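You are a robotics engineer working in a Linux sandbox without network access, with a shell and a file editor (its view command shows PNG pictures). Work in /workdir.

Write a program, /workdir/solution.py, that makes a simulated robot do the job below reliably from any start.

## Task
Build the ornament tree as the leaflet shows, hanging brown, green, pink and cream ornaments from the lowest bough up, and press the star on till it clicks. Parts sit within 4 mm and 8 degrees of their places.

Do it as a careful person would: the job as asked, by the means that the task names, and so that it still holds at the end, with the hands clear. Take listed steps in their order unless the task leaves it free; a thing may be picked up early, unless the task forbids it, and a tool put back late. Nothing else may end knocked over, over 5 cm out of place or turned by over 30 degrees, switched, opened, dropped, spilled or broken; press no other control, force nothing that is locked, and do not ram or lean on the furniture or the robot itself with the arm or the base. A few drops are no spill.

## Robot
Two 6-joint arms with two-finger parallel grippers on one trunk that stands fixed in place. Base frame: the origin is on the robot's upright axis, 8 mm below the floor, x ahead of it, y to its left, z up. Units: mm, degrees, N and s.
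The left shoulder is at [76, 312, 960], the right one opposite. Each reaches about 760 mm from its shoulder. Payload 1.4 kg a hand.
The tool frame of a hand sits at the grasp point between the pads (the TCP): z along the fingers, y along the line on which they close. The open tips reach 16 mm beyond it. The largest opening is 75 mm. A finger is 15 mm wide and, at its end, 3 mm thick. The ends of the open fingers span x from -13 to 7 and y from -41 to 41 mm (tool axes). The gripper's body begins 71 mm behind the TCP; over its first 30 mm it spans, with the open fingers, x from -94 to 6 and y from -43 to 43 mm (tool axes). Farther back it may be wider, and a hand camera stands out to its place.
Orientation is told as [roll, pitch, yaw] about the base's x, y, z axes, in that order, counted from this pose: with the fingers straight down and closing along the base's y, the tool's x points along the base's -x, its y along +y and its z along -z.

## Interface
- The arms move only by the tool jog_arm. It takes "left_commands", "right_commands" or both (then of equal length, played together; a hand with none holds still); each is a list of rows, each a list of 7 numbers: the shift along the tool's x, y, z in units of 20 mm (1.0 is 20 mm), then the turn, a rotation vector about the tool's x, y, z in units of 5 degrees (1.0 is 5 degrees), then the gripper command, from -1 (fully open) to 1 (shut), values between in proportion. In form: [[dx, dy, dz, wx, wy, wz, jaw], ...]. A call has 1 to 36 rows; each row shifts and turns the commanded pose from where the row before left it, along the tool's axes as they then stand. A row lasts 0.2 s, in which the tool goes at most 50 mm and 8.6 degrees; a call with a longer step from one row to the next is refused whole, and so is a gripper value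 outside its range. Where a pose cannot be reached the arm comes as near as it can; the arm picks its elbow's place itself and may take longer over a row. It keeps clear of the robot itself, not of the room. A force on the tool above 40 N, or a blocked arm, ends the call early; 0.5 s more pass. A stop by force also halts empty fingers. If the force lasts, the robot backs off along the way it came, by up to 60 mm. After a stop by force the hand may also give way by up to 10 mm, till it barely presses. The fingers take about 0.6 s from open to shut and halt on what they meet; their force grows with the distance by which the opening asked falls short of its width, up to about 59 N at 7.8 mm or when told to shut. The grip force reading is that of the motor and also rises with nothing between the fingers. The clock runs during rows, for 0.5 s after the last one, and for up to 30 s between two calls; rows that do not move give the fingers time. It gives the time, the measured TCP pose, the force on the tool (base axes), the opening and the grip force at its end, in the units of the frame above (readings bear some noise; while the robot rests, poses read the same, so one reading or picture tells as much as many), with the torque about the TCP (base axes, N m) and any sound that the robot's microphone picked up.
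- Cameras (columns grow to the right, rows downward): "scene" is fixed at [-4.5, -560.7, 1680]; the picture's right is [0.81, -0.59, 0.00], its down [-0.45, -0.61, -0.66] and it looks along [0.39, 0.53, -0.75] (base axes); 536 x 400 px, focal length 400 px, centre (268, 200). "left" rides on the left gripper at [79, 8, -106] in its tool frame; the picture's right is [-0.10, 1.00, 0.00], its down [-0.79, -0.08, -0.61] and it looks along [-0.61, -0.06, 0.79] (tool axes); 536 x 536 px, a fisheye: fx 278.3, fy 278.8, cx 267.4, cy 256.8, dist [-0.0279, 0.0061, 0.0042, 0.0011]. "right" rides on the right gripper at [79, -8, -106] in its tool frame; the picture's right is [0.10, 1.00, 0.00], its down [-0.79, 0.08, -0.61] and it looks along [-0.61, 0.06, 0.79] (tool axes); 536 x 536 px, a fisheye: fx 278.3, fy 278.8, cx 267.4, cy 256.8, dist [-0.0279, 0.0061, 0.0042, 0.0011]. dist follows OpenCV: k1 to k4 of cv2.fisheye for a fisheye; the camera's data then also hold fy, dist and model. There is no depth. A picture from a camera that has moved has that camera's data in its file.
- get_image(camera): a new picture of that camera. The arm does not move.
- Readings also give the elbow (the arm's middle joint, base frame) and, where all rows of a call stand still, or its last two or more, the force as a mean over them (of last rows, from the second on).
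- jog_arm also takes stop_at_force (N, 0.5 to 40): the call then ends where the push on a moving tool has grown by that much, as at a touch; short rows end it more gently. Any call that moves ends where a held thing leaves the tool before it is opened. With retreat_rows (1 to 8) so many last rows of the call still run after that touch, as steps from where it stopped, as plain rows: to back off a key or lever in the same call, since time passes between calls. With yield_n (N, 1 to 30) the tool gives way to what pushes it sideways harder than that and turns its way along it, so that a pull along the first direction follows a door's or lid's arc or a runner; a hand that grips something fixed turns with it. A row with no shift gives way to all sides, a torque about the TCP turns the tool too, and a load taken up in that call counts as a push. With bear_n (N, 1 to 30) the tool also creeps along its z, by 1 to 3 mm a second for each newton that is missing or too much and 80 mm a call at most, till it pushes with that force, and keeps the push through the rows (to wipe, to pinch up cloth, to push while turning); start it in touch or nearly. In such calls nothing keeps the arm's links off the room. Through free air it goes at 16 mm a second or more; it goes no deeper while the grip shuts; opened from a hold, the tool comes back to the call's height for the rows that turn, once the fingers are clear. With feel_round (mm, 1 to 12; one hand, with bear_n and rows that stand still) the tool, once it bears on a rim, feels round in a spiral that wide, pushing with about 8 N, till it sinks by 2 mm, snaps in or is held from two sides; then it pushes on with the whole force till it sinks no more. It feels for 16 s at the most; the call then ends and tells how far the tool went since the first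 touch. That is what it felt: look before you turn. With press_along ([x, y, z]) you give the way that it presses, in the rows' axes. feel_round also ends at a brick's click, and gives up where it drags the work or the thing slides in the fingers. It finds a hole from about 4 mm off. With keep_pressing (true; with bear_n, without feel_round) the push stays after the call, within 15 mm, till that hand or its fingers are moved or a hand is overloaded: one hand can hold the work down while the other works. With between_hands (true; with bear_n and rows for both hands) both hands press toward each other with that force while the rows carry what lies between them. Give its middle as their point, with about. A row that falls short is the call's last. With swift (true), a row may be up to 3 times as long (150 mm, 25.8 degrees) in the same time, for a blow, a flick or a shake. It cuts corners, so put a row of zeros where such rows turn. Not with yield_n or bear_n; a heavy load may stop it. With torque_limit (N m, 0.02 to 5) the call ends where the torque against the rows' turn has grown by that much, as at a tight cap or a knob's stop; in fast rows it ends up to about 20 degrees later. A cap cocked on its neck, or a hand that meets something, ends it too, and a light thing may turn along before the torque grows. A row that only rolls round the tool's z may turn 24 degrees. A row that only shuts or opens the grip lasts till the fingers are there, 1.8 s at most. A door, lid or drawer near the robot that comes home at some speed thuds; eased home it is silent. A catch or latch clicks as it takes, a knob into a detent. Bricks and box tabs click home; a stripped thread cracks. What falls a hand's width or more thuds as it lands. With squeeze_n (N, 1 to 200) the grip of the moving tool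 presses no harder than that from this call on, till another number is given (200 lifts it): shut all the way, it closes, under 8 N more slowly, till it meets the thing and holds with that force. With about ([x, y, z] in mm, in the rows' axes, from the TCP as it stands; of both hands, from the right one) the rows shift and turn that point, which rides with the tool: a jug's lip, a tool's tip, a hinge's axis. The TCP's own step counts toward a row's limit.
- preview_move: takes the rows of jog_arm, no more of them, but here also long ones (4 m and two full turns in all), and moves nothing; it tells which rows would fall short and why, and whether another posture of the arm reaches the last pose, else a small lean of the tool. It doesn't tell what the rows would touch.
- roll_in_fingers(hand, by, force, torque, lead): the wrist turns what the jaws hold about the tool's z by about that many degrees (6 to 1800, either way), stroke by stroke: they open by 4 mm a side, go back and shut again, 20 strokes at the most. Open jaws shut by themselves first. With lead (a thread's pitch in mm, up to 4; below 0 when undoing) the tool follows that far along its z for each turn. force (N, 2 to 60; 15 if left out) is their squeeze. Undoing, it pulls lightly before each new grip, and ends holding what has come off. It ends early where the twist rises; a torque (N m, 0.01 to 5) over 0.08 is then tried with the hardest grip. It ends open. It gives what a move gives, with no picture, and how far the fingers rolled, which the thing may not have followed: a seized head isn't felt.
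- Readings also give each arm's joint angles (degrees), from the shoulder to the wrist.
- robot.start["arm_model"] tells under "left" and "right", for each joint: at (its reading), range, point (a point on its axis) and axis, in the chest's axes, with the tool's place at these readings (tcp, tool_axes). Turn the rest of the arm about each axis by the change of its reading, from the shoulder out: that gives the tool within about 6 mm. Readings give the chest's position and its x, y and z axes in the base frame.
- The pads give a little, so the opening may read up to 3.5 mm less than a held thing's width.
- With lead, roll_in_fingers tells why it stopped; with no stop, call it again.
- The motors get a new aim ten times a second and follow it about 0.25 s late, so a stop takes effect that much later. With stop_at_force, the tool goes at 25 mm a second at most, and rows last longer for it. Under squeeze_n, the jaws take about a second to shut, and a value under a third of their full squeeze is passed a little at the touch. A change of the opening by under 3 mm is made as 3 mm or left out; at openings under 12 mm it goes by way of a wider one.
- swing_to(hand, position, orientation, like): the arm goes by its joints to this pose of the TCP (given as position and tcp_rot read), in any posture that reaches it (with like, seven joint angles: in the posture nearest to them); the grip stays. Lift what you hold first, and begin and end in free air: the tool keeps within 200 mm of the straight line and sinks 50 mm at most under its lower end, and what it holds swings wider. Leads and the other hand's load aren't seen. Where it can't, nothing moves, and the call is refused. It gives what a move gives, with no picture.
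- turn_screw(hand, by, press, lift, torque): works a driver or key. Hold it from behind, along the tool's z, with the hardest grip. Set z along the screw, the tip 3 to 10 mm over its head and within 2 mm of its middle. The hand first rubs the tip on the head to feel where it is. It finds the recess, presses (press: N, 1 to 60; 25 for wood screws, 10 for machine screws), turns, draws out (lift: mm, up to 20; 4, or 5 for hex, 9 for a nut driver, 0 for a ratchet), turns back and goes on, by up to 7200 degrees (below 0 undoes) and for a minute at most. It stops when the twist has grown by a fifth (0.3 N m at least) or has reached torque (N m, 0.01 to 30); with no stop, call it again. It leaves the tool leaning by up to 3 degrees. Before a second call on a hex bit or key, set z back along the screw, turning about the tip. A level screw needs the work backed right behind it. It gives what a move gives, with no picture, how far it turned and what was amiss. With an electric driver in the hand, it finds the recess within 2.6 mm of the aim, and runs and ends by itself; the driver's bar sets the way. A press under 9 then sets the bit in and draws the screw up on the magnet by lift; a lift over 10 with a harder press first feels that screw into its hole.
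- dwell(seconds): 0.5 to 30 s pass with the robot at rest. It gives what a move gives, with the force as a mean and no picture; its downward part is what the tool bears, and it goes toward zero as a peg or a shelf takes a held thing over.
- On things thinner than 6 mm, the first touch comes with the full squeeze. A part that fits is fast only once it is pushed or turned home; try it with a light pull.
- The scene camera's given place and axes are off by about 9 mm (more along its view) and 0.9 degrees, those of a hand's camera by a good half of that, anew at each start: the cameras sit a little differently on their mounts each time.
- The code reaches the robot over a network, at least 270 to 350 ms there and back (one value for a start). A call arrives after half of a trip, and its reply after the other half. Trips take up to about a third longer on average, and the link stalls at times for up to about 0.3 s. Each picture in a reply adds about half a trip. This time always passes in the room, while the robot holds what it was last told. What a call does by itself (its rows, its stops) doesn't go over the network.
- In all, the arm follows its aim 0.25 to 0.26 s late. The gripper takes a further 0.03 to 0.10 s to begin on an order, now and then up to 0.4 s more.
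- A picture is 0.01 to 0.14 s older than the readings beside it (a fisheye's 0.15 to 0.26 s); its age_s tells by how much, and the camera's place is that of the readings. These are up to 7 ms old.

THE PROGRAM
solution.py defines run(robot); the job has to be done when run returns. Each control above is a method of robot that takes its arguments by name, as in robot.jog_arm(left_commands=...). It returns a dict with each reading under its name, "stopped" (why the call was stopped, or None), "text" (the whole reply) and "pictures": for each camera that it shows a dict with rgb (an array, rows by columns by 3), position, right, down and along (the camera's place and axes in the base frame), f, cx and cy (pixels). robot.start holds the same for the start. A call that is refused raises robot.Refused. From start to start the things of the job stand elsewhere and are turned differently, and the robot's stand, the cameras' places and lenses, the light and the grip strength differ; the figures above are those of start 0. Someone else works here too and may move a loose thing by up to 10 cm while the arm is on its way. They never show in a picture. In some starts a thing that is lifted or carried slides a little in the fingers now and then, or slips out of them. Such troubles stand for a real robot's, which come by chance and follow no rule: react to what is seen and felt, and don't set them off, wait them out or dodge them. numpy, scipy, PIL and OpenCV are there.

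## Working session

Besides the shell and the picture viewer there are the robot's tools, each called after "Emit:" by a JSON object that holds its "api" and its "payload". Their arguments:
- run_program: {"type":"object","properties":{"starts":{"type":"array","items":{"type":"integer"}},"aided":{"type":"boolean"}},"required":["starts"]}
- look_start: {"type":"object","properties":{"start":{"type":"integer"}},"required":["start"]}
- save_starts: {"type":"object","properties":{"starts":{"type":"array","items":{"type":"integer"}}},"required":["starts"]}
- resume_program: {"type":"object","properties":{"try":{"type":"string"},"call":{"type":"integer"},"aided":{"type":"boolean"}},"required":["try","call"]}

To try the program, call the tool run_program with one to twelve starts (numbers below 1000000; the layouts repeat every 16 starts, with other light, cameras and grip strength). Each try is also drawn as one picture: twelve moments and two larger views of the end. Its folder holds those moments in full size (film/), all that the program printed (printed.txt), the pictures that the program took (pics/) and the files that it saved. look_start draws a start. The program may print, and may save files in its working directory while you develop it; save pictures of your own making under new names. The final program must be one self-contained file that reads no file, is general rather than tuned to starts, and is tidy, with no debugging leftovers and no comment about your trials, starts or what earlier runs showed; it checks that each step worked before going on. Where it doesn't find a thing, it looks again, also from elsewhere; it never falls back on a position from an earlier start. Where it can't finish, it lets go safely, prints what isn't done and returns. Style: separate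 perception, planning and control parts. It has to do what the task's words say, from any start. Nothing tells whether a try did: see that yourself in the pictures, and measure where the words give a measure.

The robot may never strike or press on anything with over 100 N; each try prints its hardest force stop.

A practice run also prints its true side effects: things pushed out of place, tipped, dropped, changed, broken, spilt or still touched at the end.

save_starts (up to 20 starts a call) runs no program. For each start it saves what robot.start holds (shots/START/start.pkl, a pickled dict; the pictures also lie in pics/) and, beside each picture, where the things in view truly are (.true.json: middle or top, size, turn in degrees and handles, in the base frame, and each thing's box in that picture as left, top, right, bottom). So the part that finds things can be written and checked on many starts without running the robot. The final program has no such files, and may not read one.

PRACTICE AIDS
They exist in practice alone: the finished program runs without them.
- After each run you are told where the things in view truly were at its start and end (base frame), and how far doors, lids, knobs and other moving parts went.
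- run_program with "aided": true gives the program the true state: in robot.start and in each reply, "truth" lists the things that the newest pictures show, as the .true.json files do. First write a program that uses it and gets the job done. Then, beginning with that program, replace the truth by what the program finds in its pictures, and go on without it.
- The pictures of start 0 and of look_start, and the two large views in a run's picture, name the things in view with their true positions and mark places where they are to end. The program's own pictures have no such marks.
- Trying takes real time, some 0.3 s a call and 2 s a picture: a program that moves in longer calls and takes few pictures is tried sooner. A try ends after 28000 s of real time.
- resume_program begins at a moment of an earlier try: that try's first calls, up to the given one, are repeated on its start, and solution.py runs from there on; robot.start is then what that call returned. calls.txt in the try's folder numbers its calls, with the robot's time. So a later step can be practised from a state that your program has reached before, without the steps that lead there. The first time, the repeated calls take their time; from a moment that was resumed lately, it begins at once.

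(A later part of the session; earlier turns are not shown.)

```bash
cd /workdir && ls && wc -l src/*.py
```

```text
G12.pkl
__pycache__
ba0.pkl
ba0.py
ba1.pkl
ba1.py
ba1b.py
ba2.py
ba2b.py
cal
cal12.pkl
cal12b.pkl
dev.py
dm.py
ed.py
ent.py
kin.py
lg.sh
mk.sh
mkcal.py
mkfind.py
mkworld.py
mont.py
o1
o2
par.sh
pics
runs
shots
shp.py
solution.py
src
src_ctx4a
src_ctx5
src_ctx6
src_ctx8a
src_ctx9a
start0
t1.py
t10.py
t11.py
t12.py
t13.py
t14.py
t15.py
t16.py
t17.py
t18.py
t19.py
t2.py
t20.py
t21.py
t22.py
t23.py
t24.py
t25.py
t26.py
t27.py
t28.py
t29.py
t3.py
t30.py
t31.py
t32.py
t33.py
t34.py
t35.py
t36.py
t37.py
t38.py
t39.py
t4.py
t40.py
t5.py
t6.py
t7.py
t8.py
t9.py
tones.pkl
v
   266 src/a_core.py
   148 src/b_cam.py
    57 src/base.py
   166 src/c_cal.py
   211 src/d_fit.py
     3 src/dog.py
    16 src/e1.py
    26 src/e2.py
    28 src/e3.py
    14 src/e4.py
    15 src/e5.py
    49 src/e6.py
    15 src/e7.py
    21 src/e8.py
   153 src/e_kit.py
   194 src/f_find.py
   227 src/g_world.py
   220 src/h_plan.py
   354 src/i_grasp.py
   120 src/m_ctl.py
    69 src/n_crew.py
   157 src/o_scout.py
   301 src/p_job.py
    69 src/x.py
    21 src/x12.py
    17 src/y1.py
    24 src/y2.py
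    48 src/y3.py
  3009 total
```

```bash
cd /workdir && cat src/p_job.py
```

```text
# =============================================================================
# The job: building
# =============================================================================

LEEWAYS = (0, 3, 6)
PATIENCE = 8


class Builder(Scout):
    def __init__(self, robot):
        super().__init__(robot)
        # The step at which the part in hand was last brought to the tree, and the setbacks since it was taken up.
        self.tried, self.fumbles = None, 0

    def planners(self, steps, without=None):
        """Planners that put up with more and more makeshifts."""
        world, models = self.world, [arm.model for arm in self.arms]
        anchors = {step: world.anchor(step) for step in steps}
        return (Planner(models, anchors, world.blocks(without), world.table, self.random, leeway) for leeway in LEEWAYS)

    def grip(self, arm, kind, grasp):
        soft, width = kind.family == "ornament", grasp.width[0]
        arm.shut(grasp.force[0])
        if soft and arm.opening > width - 2.5:
            arm.shut(grasp.force[0] + 2)
        if not 0.55 * width < arm.opening < (width - 0.5 if soft else width + 6):
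            arm.open_to(width + SPARE)
            arm.move(withdrawn(arm.tool, [APPROACH])[0], touching=True)
            raise Setback(f"the {arm.hand} hand missed the {kind.name}")
        arm.load, arm.grasp, self.views = Part(kind, inverse(grasp.tool[0])), grasp, []

    def let_go(self, arm):
        """Opens a hand and draws it straight back, the farther the more room there is."""
        arm.load = None
        arm.open_to(arm.grasp.width[0] + SPARE)
        way = withdrawn(arm.tool, APPROACH + 15 * np.arange(5))
        free = arm.space(self.blocks() + self.other(arm).obstacles).clearance(arm.model.solve(way[1:])) > MARGIN
        arm.move(way[np.argmin([*free, False])], touching=True)

    def take(self, arm, part, grasp, spare):
        arm.open_to(grasp.width[0] + spare)
        self.go(arm, arm.model.solve(lifted(part.pose @ grasp.tool[0], [APPROACH])[0]))
        guess = best_fit([Guess(part.kind.shape, part.pose, (2.5, 2.5, 1, 0.5, 0.5, 1))], [arm.picture()], 6, EXACT)
        if guess.merit < FAINT:
            raise Setback(f"the {part.kind.name} is no longer where it was")
        arm.reach(*lifted(guess.pose @ grasp.tool[0], [30, 0]))
        self.grip(arm, part.kind, grasp)
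        self.world.loose.remove(part)
        self.fumbles, arm.load.spin_known = 0, part.spin_known
        arm.move(raised(arm.tool, PIN + 4), lifted(arm.tool, [APPROACH])[0], touching=True)

    def fetch(self, steps):
        part = self.find(steps[0].kind)
        part.refusals += 1
        for planner in self.planners(steps, part):
            if choice := planner.pick(part, self.world.bed(part)):
                merit, model, grasp, spare = choice
                print('PICK', model.side, round(merit, 1), planner.leeway, spare, grasp.width, grasp.tool[0, :3, 3].round(), grasp.tool[0, :3, 1], grasp.tool[0, :3, 2])
                self.take(self.arms[model.side < 0], part, grasp, spare)
                for _ in range(3):
                    if not self.holder.load.spin_known:
                        self.hold_out(self.holder, planner)
                return
        raise Setback(f"found no way to take the {part.kind.name} to its place")

    def hold_out(self, arm, planner):
        """Shows a held part to the other hand's camera, to see how it lies in the fingers."""
        postures, merit = planner.offers(arm.model)
        poses, room = arm.model.tool(postures) @ arm.load.pose, arm.space(self.blocks()).clearance(postures)
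        away = norm(poses[:, :2, 3] - self.world.stand[:2, 3])
        self.go(arm, postures[np.argmax(merit + room / 10 + np.minimum(away, 250) / 80 + abs(poses[:, 2, 2]))])
        self.watch(arm)
        self.regard(arm, unsure=True)

    def hand_over(self, giver, planner, meeting):
        """Passes a part on, unless it turns out to lie in the fingers so that the hand-over has to be planned anew."""
        taker, load, grasp = self.other(giver), giver.load, meeting.grasp

        def goal(*distances):
            return withdrawn(inverse(self.discord) @ giver.tool @ load.pose @ grasp.tool[0], distances)

        self.go(giver, meeting.joints)
        taker.open_to(grasp.gape[0])
        self.watch(giver)
        self.regard(giver, unsure=True)
        if planner.still_meets(giver.model, giver.hold, meeting):
            self.go(taker, taker.model.solve(goal(APPROACH)[0]))
            self.regard(giver)
        if planner.still_meets(giver.model, giver.hold, meeting):
            taker.reach(*goal(35, 0))
            self.grip(taker, load.kind, grasp)
            self.let_go(giver)

    def put_down(self, arm):
        load = arm.load
        tool = unloading(arm.model, load, arm.opening, self.blocks(), self.world.table, self.random)
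        self.go(arm, arm.model.solve(lifted(tool, [APPROACH])[0]))
        arm.feel(straight(arm.tool, tool, 5), stop_at_force=12)
        self.world.loose.append(Part(load.kind, arm.tool @ load.pose))
        self.tried = None
        self.let_go(arm)

    def tools_along(self, arm, route):
        return self.world.anchor(route.step) @ route.way @ inverse(arm.load.pose)

    def aim_at(self, arm, route, unsure=False):
        """The tool's poses along a route, from both hands' pictures of the held part and the tree."""
        scaffold = self.world.scaffold(route.step)
        self.world.adopt(route.step, scaffold, *self.regard(arm, scaffold, unsure))
        return self.tools_along(arm, route)

    def line_up(self, arm, planner, route):
        """Steers the held part to the start of a route and gives the tool's poses along it; None if its grasp won't do."""
        for tolerance in np.array([0, 1, 1.3, 1.6, 2]) * (2 if route.step.limb else 1):
            tools = self.aim_at(arm, route, unsure=not tolerance)
            miss = twist_between(arm.tool, tools[0])
            print('HOVER', miss.round(1))
            if norm(miss / [2, 2, 4, 3, 3, 3]) < tolerance:
                return tools
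            if norm(miss) > 20 or planner.placing(arm.model, arm.hold, route, strict=False)[0] == -np.inf:
                return None
            arm.move(tools[0], rest=1)
        raise Setback(f"the {route.step.kind.name} does not line up with its place")

    def enter(self, arm, route, rim, vigour):
        """Works a part's hole over the post or the pin, and gives the tool's pose at the part's seat."""
        stand, round_hole = self.world.stand, route.step.kind is STAR
        corner = min((stand @ QUARTERS @ turn(EZ, 45))[:, :3, 0], key=lambda way: way @ (stand[:3, 3] - apply(rim, WRIST)))
        poses = frame(stand[:3, 3]) @ (circling(vigour) if round_hole else rocking(corner, vigour)) @ frame(-stand[:3, 3]) @ rim
        poses = poses[arm.model.slack(arm.model.solve(poses)) > 1]
        arm.reach(raised(rim, 4 if round_hole else PIN + 4), step=4)
        arm.move(raised(rim, 3 if round_hole else 10), *poses[:1], step=4)
        arm.feel([*poses, raised(rim, -10.5)], push=1.5, rest=1)
        _, rim, seat = self.aim_at(arm, route) @ arm.load.pose
        part = arm.tool @ arm.load.pose
        print('ENTRY', twist_between(rim, part).round(1))
        if part[2, 3] > rim[2, 3] - 4.8 or norm((part - rim)[:2, 3]) > 4:
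            raise Setback(f"the {route.step.kind.name} did not go onto the post")
        return raised(arm.tool, seat[2, 3] - part[2, 3])

    def thread(self, arm, seat):
        """Lets a part down the post, as far as the arm can, in a hold too loose to jam: a bough just rests on the lower finger."""
        way = straight(arm.tool, raised(seat, 4), 6)
        way = way[np.minimum.accumulate(arm.model.slack(arm.model.solve(way))) > 1]
        self.make_room(arm, np.vstack([arm.joints, arm.model.solve(way)]))
        kind, arm.load = arm.load.kind, None
        if kind.family == "bough":
            arm.open_to(arm.opening + 8)
        for easing in (0, 4, 4):
            way = way[way[:, 2, 3] < arm.tool[2, 3] - 2 * easing]
            if not len(way) or arm.feel([raised(arm.tool, easing), *way], squeeze_n=5, stop_at_force=12):
                break
        print('SEAT', twist_between(seat, arm.tool).round(1))

    def press_on(self, arm, seat):
        push = 0
        for harder in STAR_PUSHES:
            if arm.clicked or not arm.feel([seat] * 3, np.linspace(push, harder, 4)[1:]):
                break
            push = harder
            print('PRESS', push, twist_between(seat, arm.tool).round(1))
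        arm.feel([seat] * 4, np.linspace(push, 0, 5)[1:])
        if not arm.clicked:
            raise Setback("the star did not click")

    def mount(self, arm, route, tools, vigour):
        if route.step.limb:
            arm.move(tools[1], step=5)
            arm.move(raised(tools[2], 1), step=3)
        elif route.step.kind is STAR:
            arm.clicked = False
            self.press_on(arm, self.enter(arm, route, tools[1], vigour))
        else:
            self.thread(arm, self.enter(arm, route, tools[1], vigour))

    def place(self, arm, planner, route):
        """Puts the held part on the tree, unless it turns out to lie in the fingers so that the route won't do."""
        step, tools = route.step, self.tools_along(arm, route)
        self.go(arm, arm.model.solve(tools[0]))
        goal = apply(self.world.anchor(step), apply(route.way[1], (RING_HEIGHT + 8) * EZ) if step.limb else (PIN + 4) * EZ)
        for vigour in (1, 1.4, 1.8):
            self.watch(arm, [goal] * 4, arm.space([]).obstacles(arm.model.solve(raised(tools[1], -10))))
            tools = self.line_up(arm, planner, route)
            if tools is None:
                return
            try:
                self.tried = step
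                self.mount(arm, route, tools, vigour)
                return self.let_go(arm)
            except Setback as setback:
                if not arm.load:
                    return self.let_go(arm)
                print(f"Trying again: {setback}.")
                if isinstance(setback, Balk):
                    self.travel(self.other(arm), PARKED)
                arm.move(raised(arm.tool, tools[0][2, 3] - arm.tool[2, 3]), tools[0], step=4, touching=True)
        raise Setback(f"the {step.kind.name} keeps catching")

    def deliver(self, steps):
        """Takes the held part one move nearer to its place: onto the tree if that can be done, else into the other hand."""
        arm = self.holder
        for planner in self.planners(steps):
            if route := planner.route_for(arm.model, arm.hold):
                print('ROUTE', arm.hand, route.cost)
                return self.place(arm, planner, route)
            if meeting := planner.meeting(arm.model, arm.hold):
                g = meeting.grasp
                print('PASS', round(meeting.merit, 1), g.tool[0, :3, 3].round(), g.tool[0, :3, 1], g.tool[0, :3, 2])
                return self.hand_over(arm, planner, meeting)
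        raise Setback(f"found no way to place the {arm.load.kind.name}")

    def recover(self, steps):
        """After a setback: finds out afresh what the hands hold and how the stand stands."""
        for arm in self.arms:
            if arm.load:
                arm.jog(arm.still(5))
            elif arm.jaw == 1:
                arm.open_to(arm.opening + SPARE)
        arm = self.holder
        if arm:
            self.fumbles += 1
            if self.fumbles > 3:
                return self.put_down(arm)
            self.hold_out(arm, next(self.planners(steps)))
        if arm or self.tried in steps:
            self.study_post()

    def advance(self, steps):
        """Does one of the steps."""
        if not self.holder:
            if self.tried in steps:
                if self.confirm(self.tried):
                    return
                if not self.tried.limb:
                    self.world.loose.append(Part(self.tried.kind, self.world.stand @ self.tried.way[1]))
            self.fetch(steps)
        for _ in range(7):
            if self.holder:
                self.deliver(steps)
        if self.holder:
            raise Setback(f"found no grasp in which to place the {steps[0].kind.name}")
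        if not self.confirm(self.tried):
            raise Setback(f"the {steps[0].kind.name} is not in its place")

    def choose_turn(self):
        """Settles which way round the boughs go on the square post."""
        world, models = self.world, [arm.model for arm in self.arms]
        world.stand = max(world.stand @ QUARTERS[:2], key=lambda stand: building_ease(models, world, stand, self.random))

    def undone(self, steps):
        return [step for step in steps if not self.world or step not in self.world.built]

    def complete(self, stage, setbacks):
        if setbacks:
            self.recover(self.undone(stage))
        for _ in self.undone(stage):
            print('=====', stage[0].kind.name, self.arms[0].reply['time_s'], round(time.process_time()), time.strftime('%T'))
            self.advance(self.undone(stage))

    def build(self, stages):
        persist(lambda setbacks: self.survey(4 * setbacks))
        persist(lambda _: self.study_post())
        persist(partial(self.complete, stages[0]))
        persist(lambda _: self.study_post())
        self.choose_turn()
        for _ in range(3):
            if any(map(self.undone, stages)):
                for stage in stages:
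                    persist(partial(self.complete, stage))
                persist(lambda _: self.review())

    def stand_clear(self, _):
        if self.holder:
            self.put_down(self.holder)
        for arm in self.arms:
            self.go(arm, PARKED)
            arm.open_to(75)


def persist(action):
    """Repeats an action, which is told the number of setbacks so far, till it works out or patience ends."""
    for setbacks in range(PATIENCE):
        try:
            return action(setbacks)
        except Setback as setback:
            print(f"Trying again: {setback}.")
    return action(PATIENCE)


def run(robot):
    builder, stages = Builder(robot), leaflet_stages()
    try:
        builder.build(stages)
    except Setback as setback:
        print(f"Giving up: {setback}.")
    try:
        persist(builder.stand_clear)
    except Setback as setback:
        print(f"The hands are not clear: {setback}.")
    undone = [step.kind.name for stage in stages for step in builder.undone(stage)]
    print(f"Not done: {', '.join(undone)}." if undone else "The tree is complete.")
```

```bash
cd /workdir && cat src/i_grasp.py
```

```text
# =============================================================================
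# Planning: grasps, hand-overs and places
# =============================================================================

# By how much a hand opens wider than a part: as a rule, and in a tight corner.
SPARE, TIGHT = 11.0, 6.0
HOVER = 12.0
APPROACH = 45.0
WIGGLE = 4.0
FIRMEST = 200.0
STAR_PUSHES = (3, 6, 9, 13, 17, 21, 25, 29, 33)


@dataclass
class Grasps:
    """Tool poses in a part's frame, the spots, widths and forces of their grips, and their merits for carrying and placing."""

    tool: np.ndarray
    spot: np.ndarray
    width: np.ndarray
    force: np.ndarray
    carrying: np.ndarray
    placing: np.ndarray

    def __getitem__(self, index):
        return Grasps(*(values[index] for values in vars(self).values()))

    @property
    def gape(self):
        """How wide a hand opens to take the part from the other one."""
        return np.maximum(self.width + SPARE + 3, 30)


def hand_gaps(side, tools, openings, blocks):
    """The least distance from the blocks of a hand at each of the tool poses."""
    least, steps = np.zeros(len(tools)), np.round(openings / 2) * 2
    for opening in np.unique(steps):
        chosen = np.flatnonzero(steps == opening)
        for batch in np.array_split(chosen, len(chosen) // 2000 + 1):
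            least[batch] = gaps(carried_spheres(tools[batch], hand_spheres(side, opening)), blocks).min(-1)
    return least


@cache
def grasps_for(kind):
    """Random grasps of a kind of part, in which the hand touches it only with the pads."""
    random, count = np.random.default_rng(0), {"bough": 40000, "star": 24000}.get(kind.family, 10000)
    spin, depth, style = random.uniform([0, 2, 0], [360, 7, 1], (count, 3)).T
    spot, (slant, carrying, placing) = np.zeros((count, 3)), np.zeros((3, count))
    approach, force = random.uniform(0, 360, count), np.full(count, 30.0)
    if kind.family == "bough":
        length, flat, askew = kind.shape.wires[0][0, 0], style < 0.2, style > 0.4
        spot[:, 0] = random.uniform(8 - length, length - 8, count) * np.where(askew, 1, random.random(count))
        spin = random.choice([0, 180], count)
        slant = askew * random.uniform(-40, 40, count) + flat * random.choice([-90, 90], count)
        across, lean = np.interp(abs(spot[:, 0]), [16, length], [25, 13]), np.radians(abs(slant))
        width = across * np.cos(lean) + 12 * np.sin(lean)
        # A slanted grip holds two opposite edges, of which one lies deeper between the fingers.
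        stagger = askew * abs(across * np.sin(lean) - 12 * np.cos(lean))
        depth = depth + 5 * ~flat - stagger / 2 * (lean > 0.2)
        carrying = -abs(spot[:, 0]) / np.where(flat, 80, 20) - askew * (1 + lean * 4)
        # Held by its edges, a bough would pivot in the fingers and jam on the post.
        placing, force = np.where(flat, -abs(spot[:, 0]) / 20, -np.inf), np.where(askew, 25, FIRMEST)
    elif kind.family == "trunk":
        spot[:, 2] = random.uniform(-18, 23, count)
        width, carrying = 34 - 0.16 * spot[:, 2], -abs(spot[:, 2]) / 60
    elif kind.family == "bead":
        width = np.full(count, 31.0)
    elif kind.family == "star":
        # By the tube, by the faces, from notch to notch, or from a point to the opposite notch.
        style, point = np.digitize(style, [0.35, 0.5, 0.75]), 72 * random.integers(5, size=count)
        point, outward = point * (style > 1), np.choose(style, [random.uniform(-40, -32, count), random.uniform(0, 8, count), -12.5, 4])
        spot = outward[:, None] * (rotation(point[:, None] * EY) @ EZ)
        over = random.choice([0, 180], count)
        spin, slant = np.choose(style, [spin, over, 90, 90]), np.choose(style, [0, 0, point + over, point + over + 90])
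        width, depth = np.choose(style, [20.0, 10, 35, 50]), depth + np.choose(style, [5, 4, 6, 6])
        carrying, placing = np.choose(style, [0, 0, -2, -3]), np.choose(style, [0, -1, -np.inf, -np.inf])
        # Pinched hard or aslant by its rim, the star would spring out of the fingers.
        carrying, force = carrying - (style > 1) * abs(wrap(approach - 90, 180)) / 15, np.where(style > 1, 7, FIRMEST)
    else:
        slant, width = random.normal(0, 4 if "drop" in kind.name else 30, count), np.full(count, ORNAMENT)
        carrying, force = -abs(slant) / 90, np.full(count, 4.0)
    tool = frame(spot) @ turn(EZ, spin) @ turn(EX, slant) @ turn(EY, approach) @ frame(-depth[:, None] * EZ)
    return Grasps(tool, spot, width, force, carrying - (depth / 16) ** 2, placing)[hand_gaps(1, tool, width + 6, kind.blocks) > 0]


def lifted(tool, heights):
    """The tool drawn upward within the plane of its fingers."""
    closing = tool[..., :3, 1]
    return frame(np.asarray(heights, float)[:, None] * unit(EZ - closing * closing[..., 2:])[..., None, :]) @ tool[..., None, :, :]


def withdrawn(tool, distances):
    return tool[..., None, :, :] @ frame(-np.asarray(distances, float)[:, None] * EZ)


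def rocking(corner, vigour):
    """Poses, relative to the post's top, that dip one corner of a square hole over it, then level and wiggle it down."""
    rows = np.arange(33)
    shift, height, tilt, wiggle = (np.interp(rows, [0, 4, 12, 27, 32], course) for course in (
        [4, 4, -3, -3, 0], [3, -2, -2.5, -5, -9], [4, 4, 4, -2 / vigour, 0], [0, 0, 1, 1, 0]))
    return (frame(np.sqrt(vigour) * shift[:, None] * corner + height[:, None] * EZ) @ turn(np.cross(EZ, corner), vigour * tilt)
            @ turn(EZ, (WIGGLE - 2 + 1.5 * vigour) * wiggle * np.sin(rows * np.pi / 3)))


def circling(vigour):
    """Poses, relative to the pin's top, that circle a round hole over it while they sink."""
    phases = np.linspace(0, 1080, 19)
    shifts = 1.5 * vigour * np.sin(np.radians(phases / 6))[:, None] * (rotation(phases[:, None] * EZ) @ EX)
    return np.concatenate([raised(frame(), [3]), raised(frame(shifts), np.linspace(0, -7, 19)), raised(frame(), [-9])])


def ease(model, legs, wanted, strict=True):
    """How easily an arm runs through legs (tool poses by grasp, openings, blocks), for the wanted grasps."""
    least_slack, least_room = (5, 1) if strict else (1.5, -2)
    slack, room = np.where(wanted, 99.0, -99.0), np.full(len(wanted), FAR)
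    for tools, _, _ in legs:
        left = slack > least_slack
        slack[left] = np.minimum(slack[left], model.slack(model.solve(tools[left])).min(-1))
    for tools, openings, blocks in legs:
        steps = np.round(openings / 2) * 2
        for k, opening in itertools.product(range(tools.shape[1]), np.unique(steps)):
            left = (slack > least_slack) & (room > least_room) & (steps == opening)
            if left.any():
                room[left] = np.minimum(room[left], Space(model, blocks, opening).clearance(model.solve(tools[left, k])))
    merit = -5 / np.maximum(slack, 1) - 3 / np.maximum(room + 1, 1)
    return np.where((slack > least_slack) & (room > least_room), merit, -np.inf)


def varied(tools, merit, count, apart=25.0):
    """Indices of the best tool poses that differ clearly from each other."""
    merit, chosen = merit.copy(), []
    marks = apply(tools, np.array([[0, 0, 0], [0, 0, -70], [70, 0, -70]]))
    while len(chosen) < count and merit.max() > -np.inf:
        chosen.append(merit.argmax())
        merit[norm(marks - marks[chosen[-1]]).max(-1) < apart] = -np.inf
    return np.array(chosen, int)


@dataclass(eq=False)
class Step:
    """One part's way onto the tree, as its poses in the stand's frame; an ornament's step names that of its bough."""

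    kind: Kind
    way: np.ndarray
    limb: object = None

    def variants(self):
        """(cost, way): the way itself, and makeshifts that leave the part to swing or slide into its place."""
        if self.kind.family == "ornament":
            ring = frame(RING_HEIGHT * EZ)
            return [(norm(np.divide(turns, (11, 8, 8))), self.way @ ring @ frame(axes=rotation(turns)) @ inverse(ring))
                    for turns in itertools.product(range(-80, 81, 20), (-20, 0, 20), range(-34, 35, 17))]
        heights = {"bough": (0, 25, 70, 130), "star": (0,)}.get(self.kind.family, (0, 25))
        return [(height / 25, raised(self.way, [0, 0, height])) for height in heights
                if height < self.way[1, 2, 3] - self.way[2, 2, 3] - 12]


@dataclass
class Route:
    step: Step
    way: np.ndarray
    cost: float


def hook_way(limb):
    """An ornament's poses in a bough's frame: before the hook's tip, round its dip, and hanging."""
    _, dip, tip = limb.shape.wires[0]
    return frame(np.array([tip + [HOVER, 0, -1], dip + [1, 0, 3], dip - (RING_RADIUS - 2) * EZ]) - RING_HEIGHT * EZ)


def leaflet_stages():
    """The leaflet's stages in their order; the steps within a stage may be taken in any order."""
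    stages, height = [], DOME - POST
    for level, (limb, trinket) in enumerate(zip(BOUGHS, ORNAMENTS)):
        for kind in (BEAD if level else TRUNK, limb):
            way = frame((np.array([[PIN + HOVER], [0], [height]]) + kind.height / 2) * EZ) @ turn(EZ, 90 * level)
            stages.append([Step(kind, way)])
            height += kind.height
        stages.append([Step(trinket, way[-1] @ end @ hook_way(limb), stages[-1][0]) for end in limb.alike])
    return stages + [[Step(STAR, frame((np.array([[PIN + HOVER], [PIN], [0]]) + STAR_TUBE) * EZ))]]


@dataclass
class Meeting:
    """A hand-over: the giver's posture and the taker's grasp."""

    merit: float
    joints: np.ndarray
    grasp: Grasps


class Planner:
    """Finds how a part gets to one of its places: in one hand, or passed from hand to hand.

    The anchors tell, for each step that may be taken, the frame in which its way counts.
    """

    def __init__(self, models, anchors, blocks, table, random, leeway=0.0):
        self.models, self.anchors, self.blocks, self.table, self.random = models, anchors, blocks, table, random
        routes = [Route(step, way @ alike, cost) for step in anchors for cost, way in step.variants() for alike in step.kind.alike]
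        self.routes, self.kind, self.leeway = sorted(routes, key=lambda route: route.cost), routes[0].step.kind, leeway
        self.grasps = grasps_for(self.kind)
        self.placeable, self.offers = cache(self.placeable), cache(self.offers)

    def partner(self, model):
        return self.models[model is self.models[0]]

    def placing(self, model, grasps, route, strict=True):
        """For each grasp, the merit of taking the part along a route and letting go of it."""
        way = self.anchors[route.step] @ route.way
        dense = np.concatenate([way[:1]] + [straight(a, b, 25) for a, b in itertools.pairwise(way)])[::-1]
        wanted = grasps.placing > -np.inf
        if self.kind is STAR:
            pressing = model.solve(way[-1] @ grasps.tool)
            wanted &= model.slack(pressing + STAR_PUSHES[-1] * model.give(pressing)) > 3 * strict
        elif self.kind.family == "ornament":
            wanted &= gaps(carried_spheres(dense, self.kind.spheres[:1]), self.blocks).min() > -5
        else:
            dense = np.concatenate([dense, way[1] @ turn(EZ, [WIGGLE, -WIGGLE])])
        leaving = withdrawn(way[-1] @ grasps.tool, [0, 15, 30, APPROACH])
        legs = [(dense @ grasps.tool[:, None], grasps.width, self.blocks),
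                (leaving, grasps.width + SPARE, self.blocks + Part(self.kind, way[-1]).blocks)]
        return grasps.placing - route.cost + ease(model, legs, wanted, strict)

    def placeable(self, model):
        merits = [self.placing(model, self.grasps, route) for route in self.routes if route.cost <= self.leeway]
        return self.grasps.carrying + np.max(merits, 0)

    def route_for(self, model, grasp):
        """The best route for an arm that holds the part like this; None if there is none."""
        best, chosen = -np.inf, None
        for route in self.routes:
            if route.cost < min(-best, self.leeway + 3) and (merit := self.placing(model, grasp, route, strict=False)[0]) > best:
                best, chosen = merit, route
        return chosen

    def offers(self, model, count=2500):
        """Postures in which an arm may hold a part out to the other one, and their merits."""
        places = self.random.uniform([300, -130, 880], [540, 130, 1160], (count, 3))
        pitch, roll, spin = self.random.uniform([-135, -80, -112], [0, 80, 112], (count, 3)).T
        joints = model.solve(frame(places) @ tool_axes(bearing(places - model.base[:3, 3]), pitch, roll) @ turn(EZ, spin))
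        inland = (self.table.half - abs(apply(inverse(self.table.pose), places)))[:, :2].min(1)
        merit = -5 / np.maximum(model.slack(joints), 1) + np.minimum(inland - 200, 0) / 150 - (places[:, 2] - 880) / 600
        good = Space(model, self.blocks).clearance(joints) > 25
        return joints[good], merit[good]

    def finger_room(self, giver, held, taken):
        """The least gap between the two hands as the taker comes in and the giver draws back."""
        between, room = inverse(held.tool) @ taken.tool, FAR
        for opening, back, ahead in ((0, 0, (0, 20, APPROACH)), (SPARE, 0, (0,)), (SPARE, 20, (0,)), (SPARE, APPROACH, (0,))):
            hand = [Cluster(carried_spheres(frame(-back * EZ), hand_spheres(giver.side, round(held.width[0] + opening))))]
            for distance in ahead:
                tools = between @ frame(-distance * EZ)
                room = np.minimum(room, hand_gaps(-giver.side, tools, taken.width if opening else taken.gape, hand))
        return room

    def arm_room(self, giver, held, meeting):
        """The least gap round the arms at a hand-over, but for that between the hands."""
        taker, tool = self.partner(giver), giver.tool(meeting.joints)
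        giving = Space(giver, self.blocks, held.width[0], carried_spheres(inverse(held.tool[0]), self.kind.spheres))
        taking = Space(taker, self.blocks)
        joints = taker.solve(withdrawn(tool @ inverse(held.tool[0]) @ meeting.grasp.tool[0], [0, APPROACH]))
        room = min(giving.clearance(giver.solve(withdrawn(tool, [0, APPROACH]))).min(), taking.clearance(joints).min())
        if room < 0:
            return room
        spheres, (links, hand) = taking.spheres(taker.links(joints)), giving.obstacles(meeting.joints)
        return min(room, gaps(spheres, [links]).min(), gaps(spheres[:, :ARM_SPHERES], [hand]).min())

    def still_meets(self, giver, held, meeting):
        return self.finger_room(giver, held, meeting.grasp)[0] > 1.5 and self.arm_room(giver, held, meeting) > 8

    def meetings(self, giver, held, merit):
        """Hand-overs from a grasp to grasps of the other hand with the given merits, the better ones first."""
        taker, (postures, offer_merit) = self.partner(giver), self.offers(giver)
        if self.kind.family == "bough":
            # Seen end on, a bough is hard to aim at.
            merit = merit + np.minimum(norm(apply(self.grasps.tool, CAMERA)[:, 1:]) - 80, 0) / 25
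        chosen = np.union1d(varied(self.grasps.tool, merit, 200, 12), varied(self.grasps.tool, merit, 150, 45))
        room = self.finger_room(giver, held, self.grasps[chosen])
        chosen, merit = chosen[room > 4], merit[chosen[room > 4]] - 8 / room[room > 4]
        parts = giver.tool(postures) @ inverse(held.tool[0])
        for k in varied(self.grasps.tool[chosen], merit, 40) if len(chosen) else ():
            taken = self.grasps[chosen[k:k + 1]]
            slack = taker.slack(taker.solve(withdrawn(parts @ taken.tool[0], [0, APPROACH]))).min(-1)
            total = np.where(slack > 8, merit[k] + offer_merit - 10 / np.maximum(slack, 1), -np.inf)
            meetings = (Meeting(total[p], postures[p], taken) for p in np.argsort(-total)[:min(5, np.count_nonzero(slack > 8))])
            yield from itertools.islice((meeting for meeting in meetings if self.arm_room(giver, held, meeting) > 18), 1)

    def meeting(self, giver, held, twice=True):
        """The best hand-over after which the taker can place the part, or else pass it back for that."""
        taker = self.partner(giver)
        found = list(itertools.islice(self.meetings(giver, held, self.placeable(taker)), 4))
        if twice and not found:
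            for meeting in itertools.islice(self.meetings(giver, held, self.grasps.carrying + self.grasps.placing), 8):
                if second := self.meeting(taker, meeting.grasp, twice=False):
                    found.append(Meeting(meeting.merit + second.merit, meeting.joints, meeting.grasp))
        return max(found, key=lambda meeting: meeting.merit, default=None)

    def picking(self, model, part, bed, spare):
        """For each grasp, the merit of taking up a loose part with the hand opened wider than it by the spare."""
        tools, width, blocks = lifted(part.pose @ self.grasps.tool, [0, 20, APPROACH]), self.grasps.width, self.blocks + bed
        return ease(model, [(tools, width + spare, blocks), (tools[:, :1], width, blocks)], width > 0) - (SPARE - spare) / 3

    def pick(self, part, bed):
        """(merit, arm model, grasp, spare) for taking up a loose part with as few hand-overs as may be; None if there is none."""
        spares = (SPARE, TIGHT)
        by_spare = {model: np.array([self.picking(model, part, bed, spare) for spare in spares]) for model in self.models}
        picking = {model: merits.max(0) for model, merits in by_spare.items()}
        direct = {model: merit + self.placeable(model) for model, merit in picking.items() if merit.max() > -np.inf}
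        options = [(merit.max(), model, merit.argmax()) for model, merit in direct.items() if merit.max() > -np.inf]
        for twice in (False, True):
            if max((merit for merit, _, _ in options), default=-np.inf) > (-np.inf if twice else -5):
                break
            for model, merit in picking.items():
                for k in varied(self.grasps.tool, merit + self.grasps.carrying, 2 if twice else 6):
                    if meeting := self.meeting(model, self.grasps[[k]], twice):
                        options.append((merit[k] + self.grasps.carrying[k] + meeting.merit, model, k))
        if options:
            merit, model, k = max(options, key=lambda option: option[0])
            return merit, model, self.grasps[[k]], spares[by_spare[model][:, k].argmax()]


def building_ease(models, world, stand, random):
    """How easily the arms reach all places of a tree that is turned like this stand."""
    blocks, total = world.blocks(), 0.0
    for step in itertools.chain(*leaflet_stages()):
        if step.kind.family in ("bough", "ornament"):
            planner = Planner(models, {step: stand}, blocks, world.table, random)
            total += max(*(planner.placeable(model).max() for model in models), -10)
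            if step.kind.family == "ornament" and gaps(carried_spheres(stand @ step.way, step.kind.spheres), world.blocks()).min() < 0:
                total -= 50
        blocks = blocks + Part(step.kind, stand @ step.way[-1]).blocks
    return total


def unloading(model, load, opening, blocks, table, random, count=6000):
    """A tool pose in which a held part all but rests on a free spot of the table."""
    kind = load.kind
    spots = apply(table.pose, random.uniform(-1, 1, (count, 3)) * (table.half - 90) * [1, 1, 0] + table.half * EZ)
    tilt, drop = random.exponential(8, count), 2 + random.exponential(6, count)
    poses = turn(EZ, random.uniform(0, 360, count)) @ turn(EX, tilt) @ turn(EZ, random.uniform(0, 360, count))
    poses = poses @ random.choice(kind.rests.reshape(-1, 4, 4), count) @ random.choice(kind.alike, count)
    poses = frame(spots) @ raised(poses, drop - kind.lowest(poses))
    room = gaps(carried_spheres(poses, kind.spheres), [block for block in blocks if block is not table]).min(-1)
    tools = poses @ inverse(load.pose)
    legs = [(np.concatenate([lifted(tools, [0, APPROACH]), withdrawn(tools, [APPROACH])], 1), np.full(count, opening + SPARE), blocks)]
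    stretch = abs(norm((spots - model.base[:3, 3])[:, :2]) - 360)
    merit = ease(model, legs, room > 10) + room / 15 - tilt / 8 - drop / 5 - (stretch / 70) ** 2
    if merit.max() == -np.inf:
        raise Setback(f"found no place to put the {kind.name} down")
    return tools[merit.argmax()]
```

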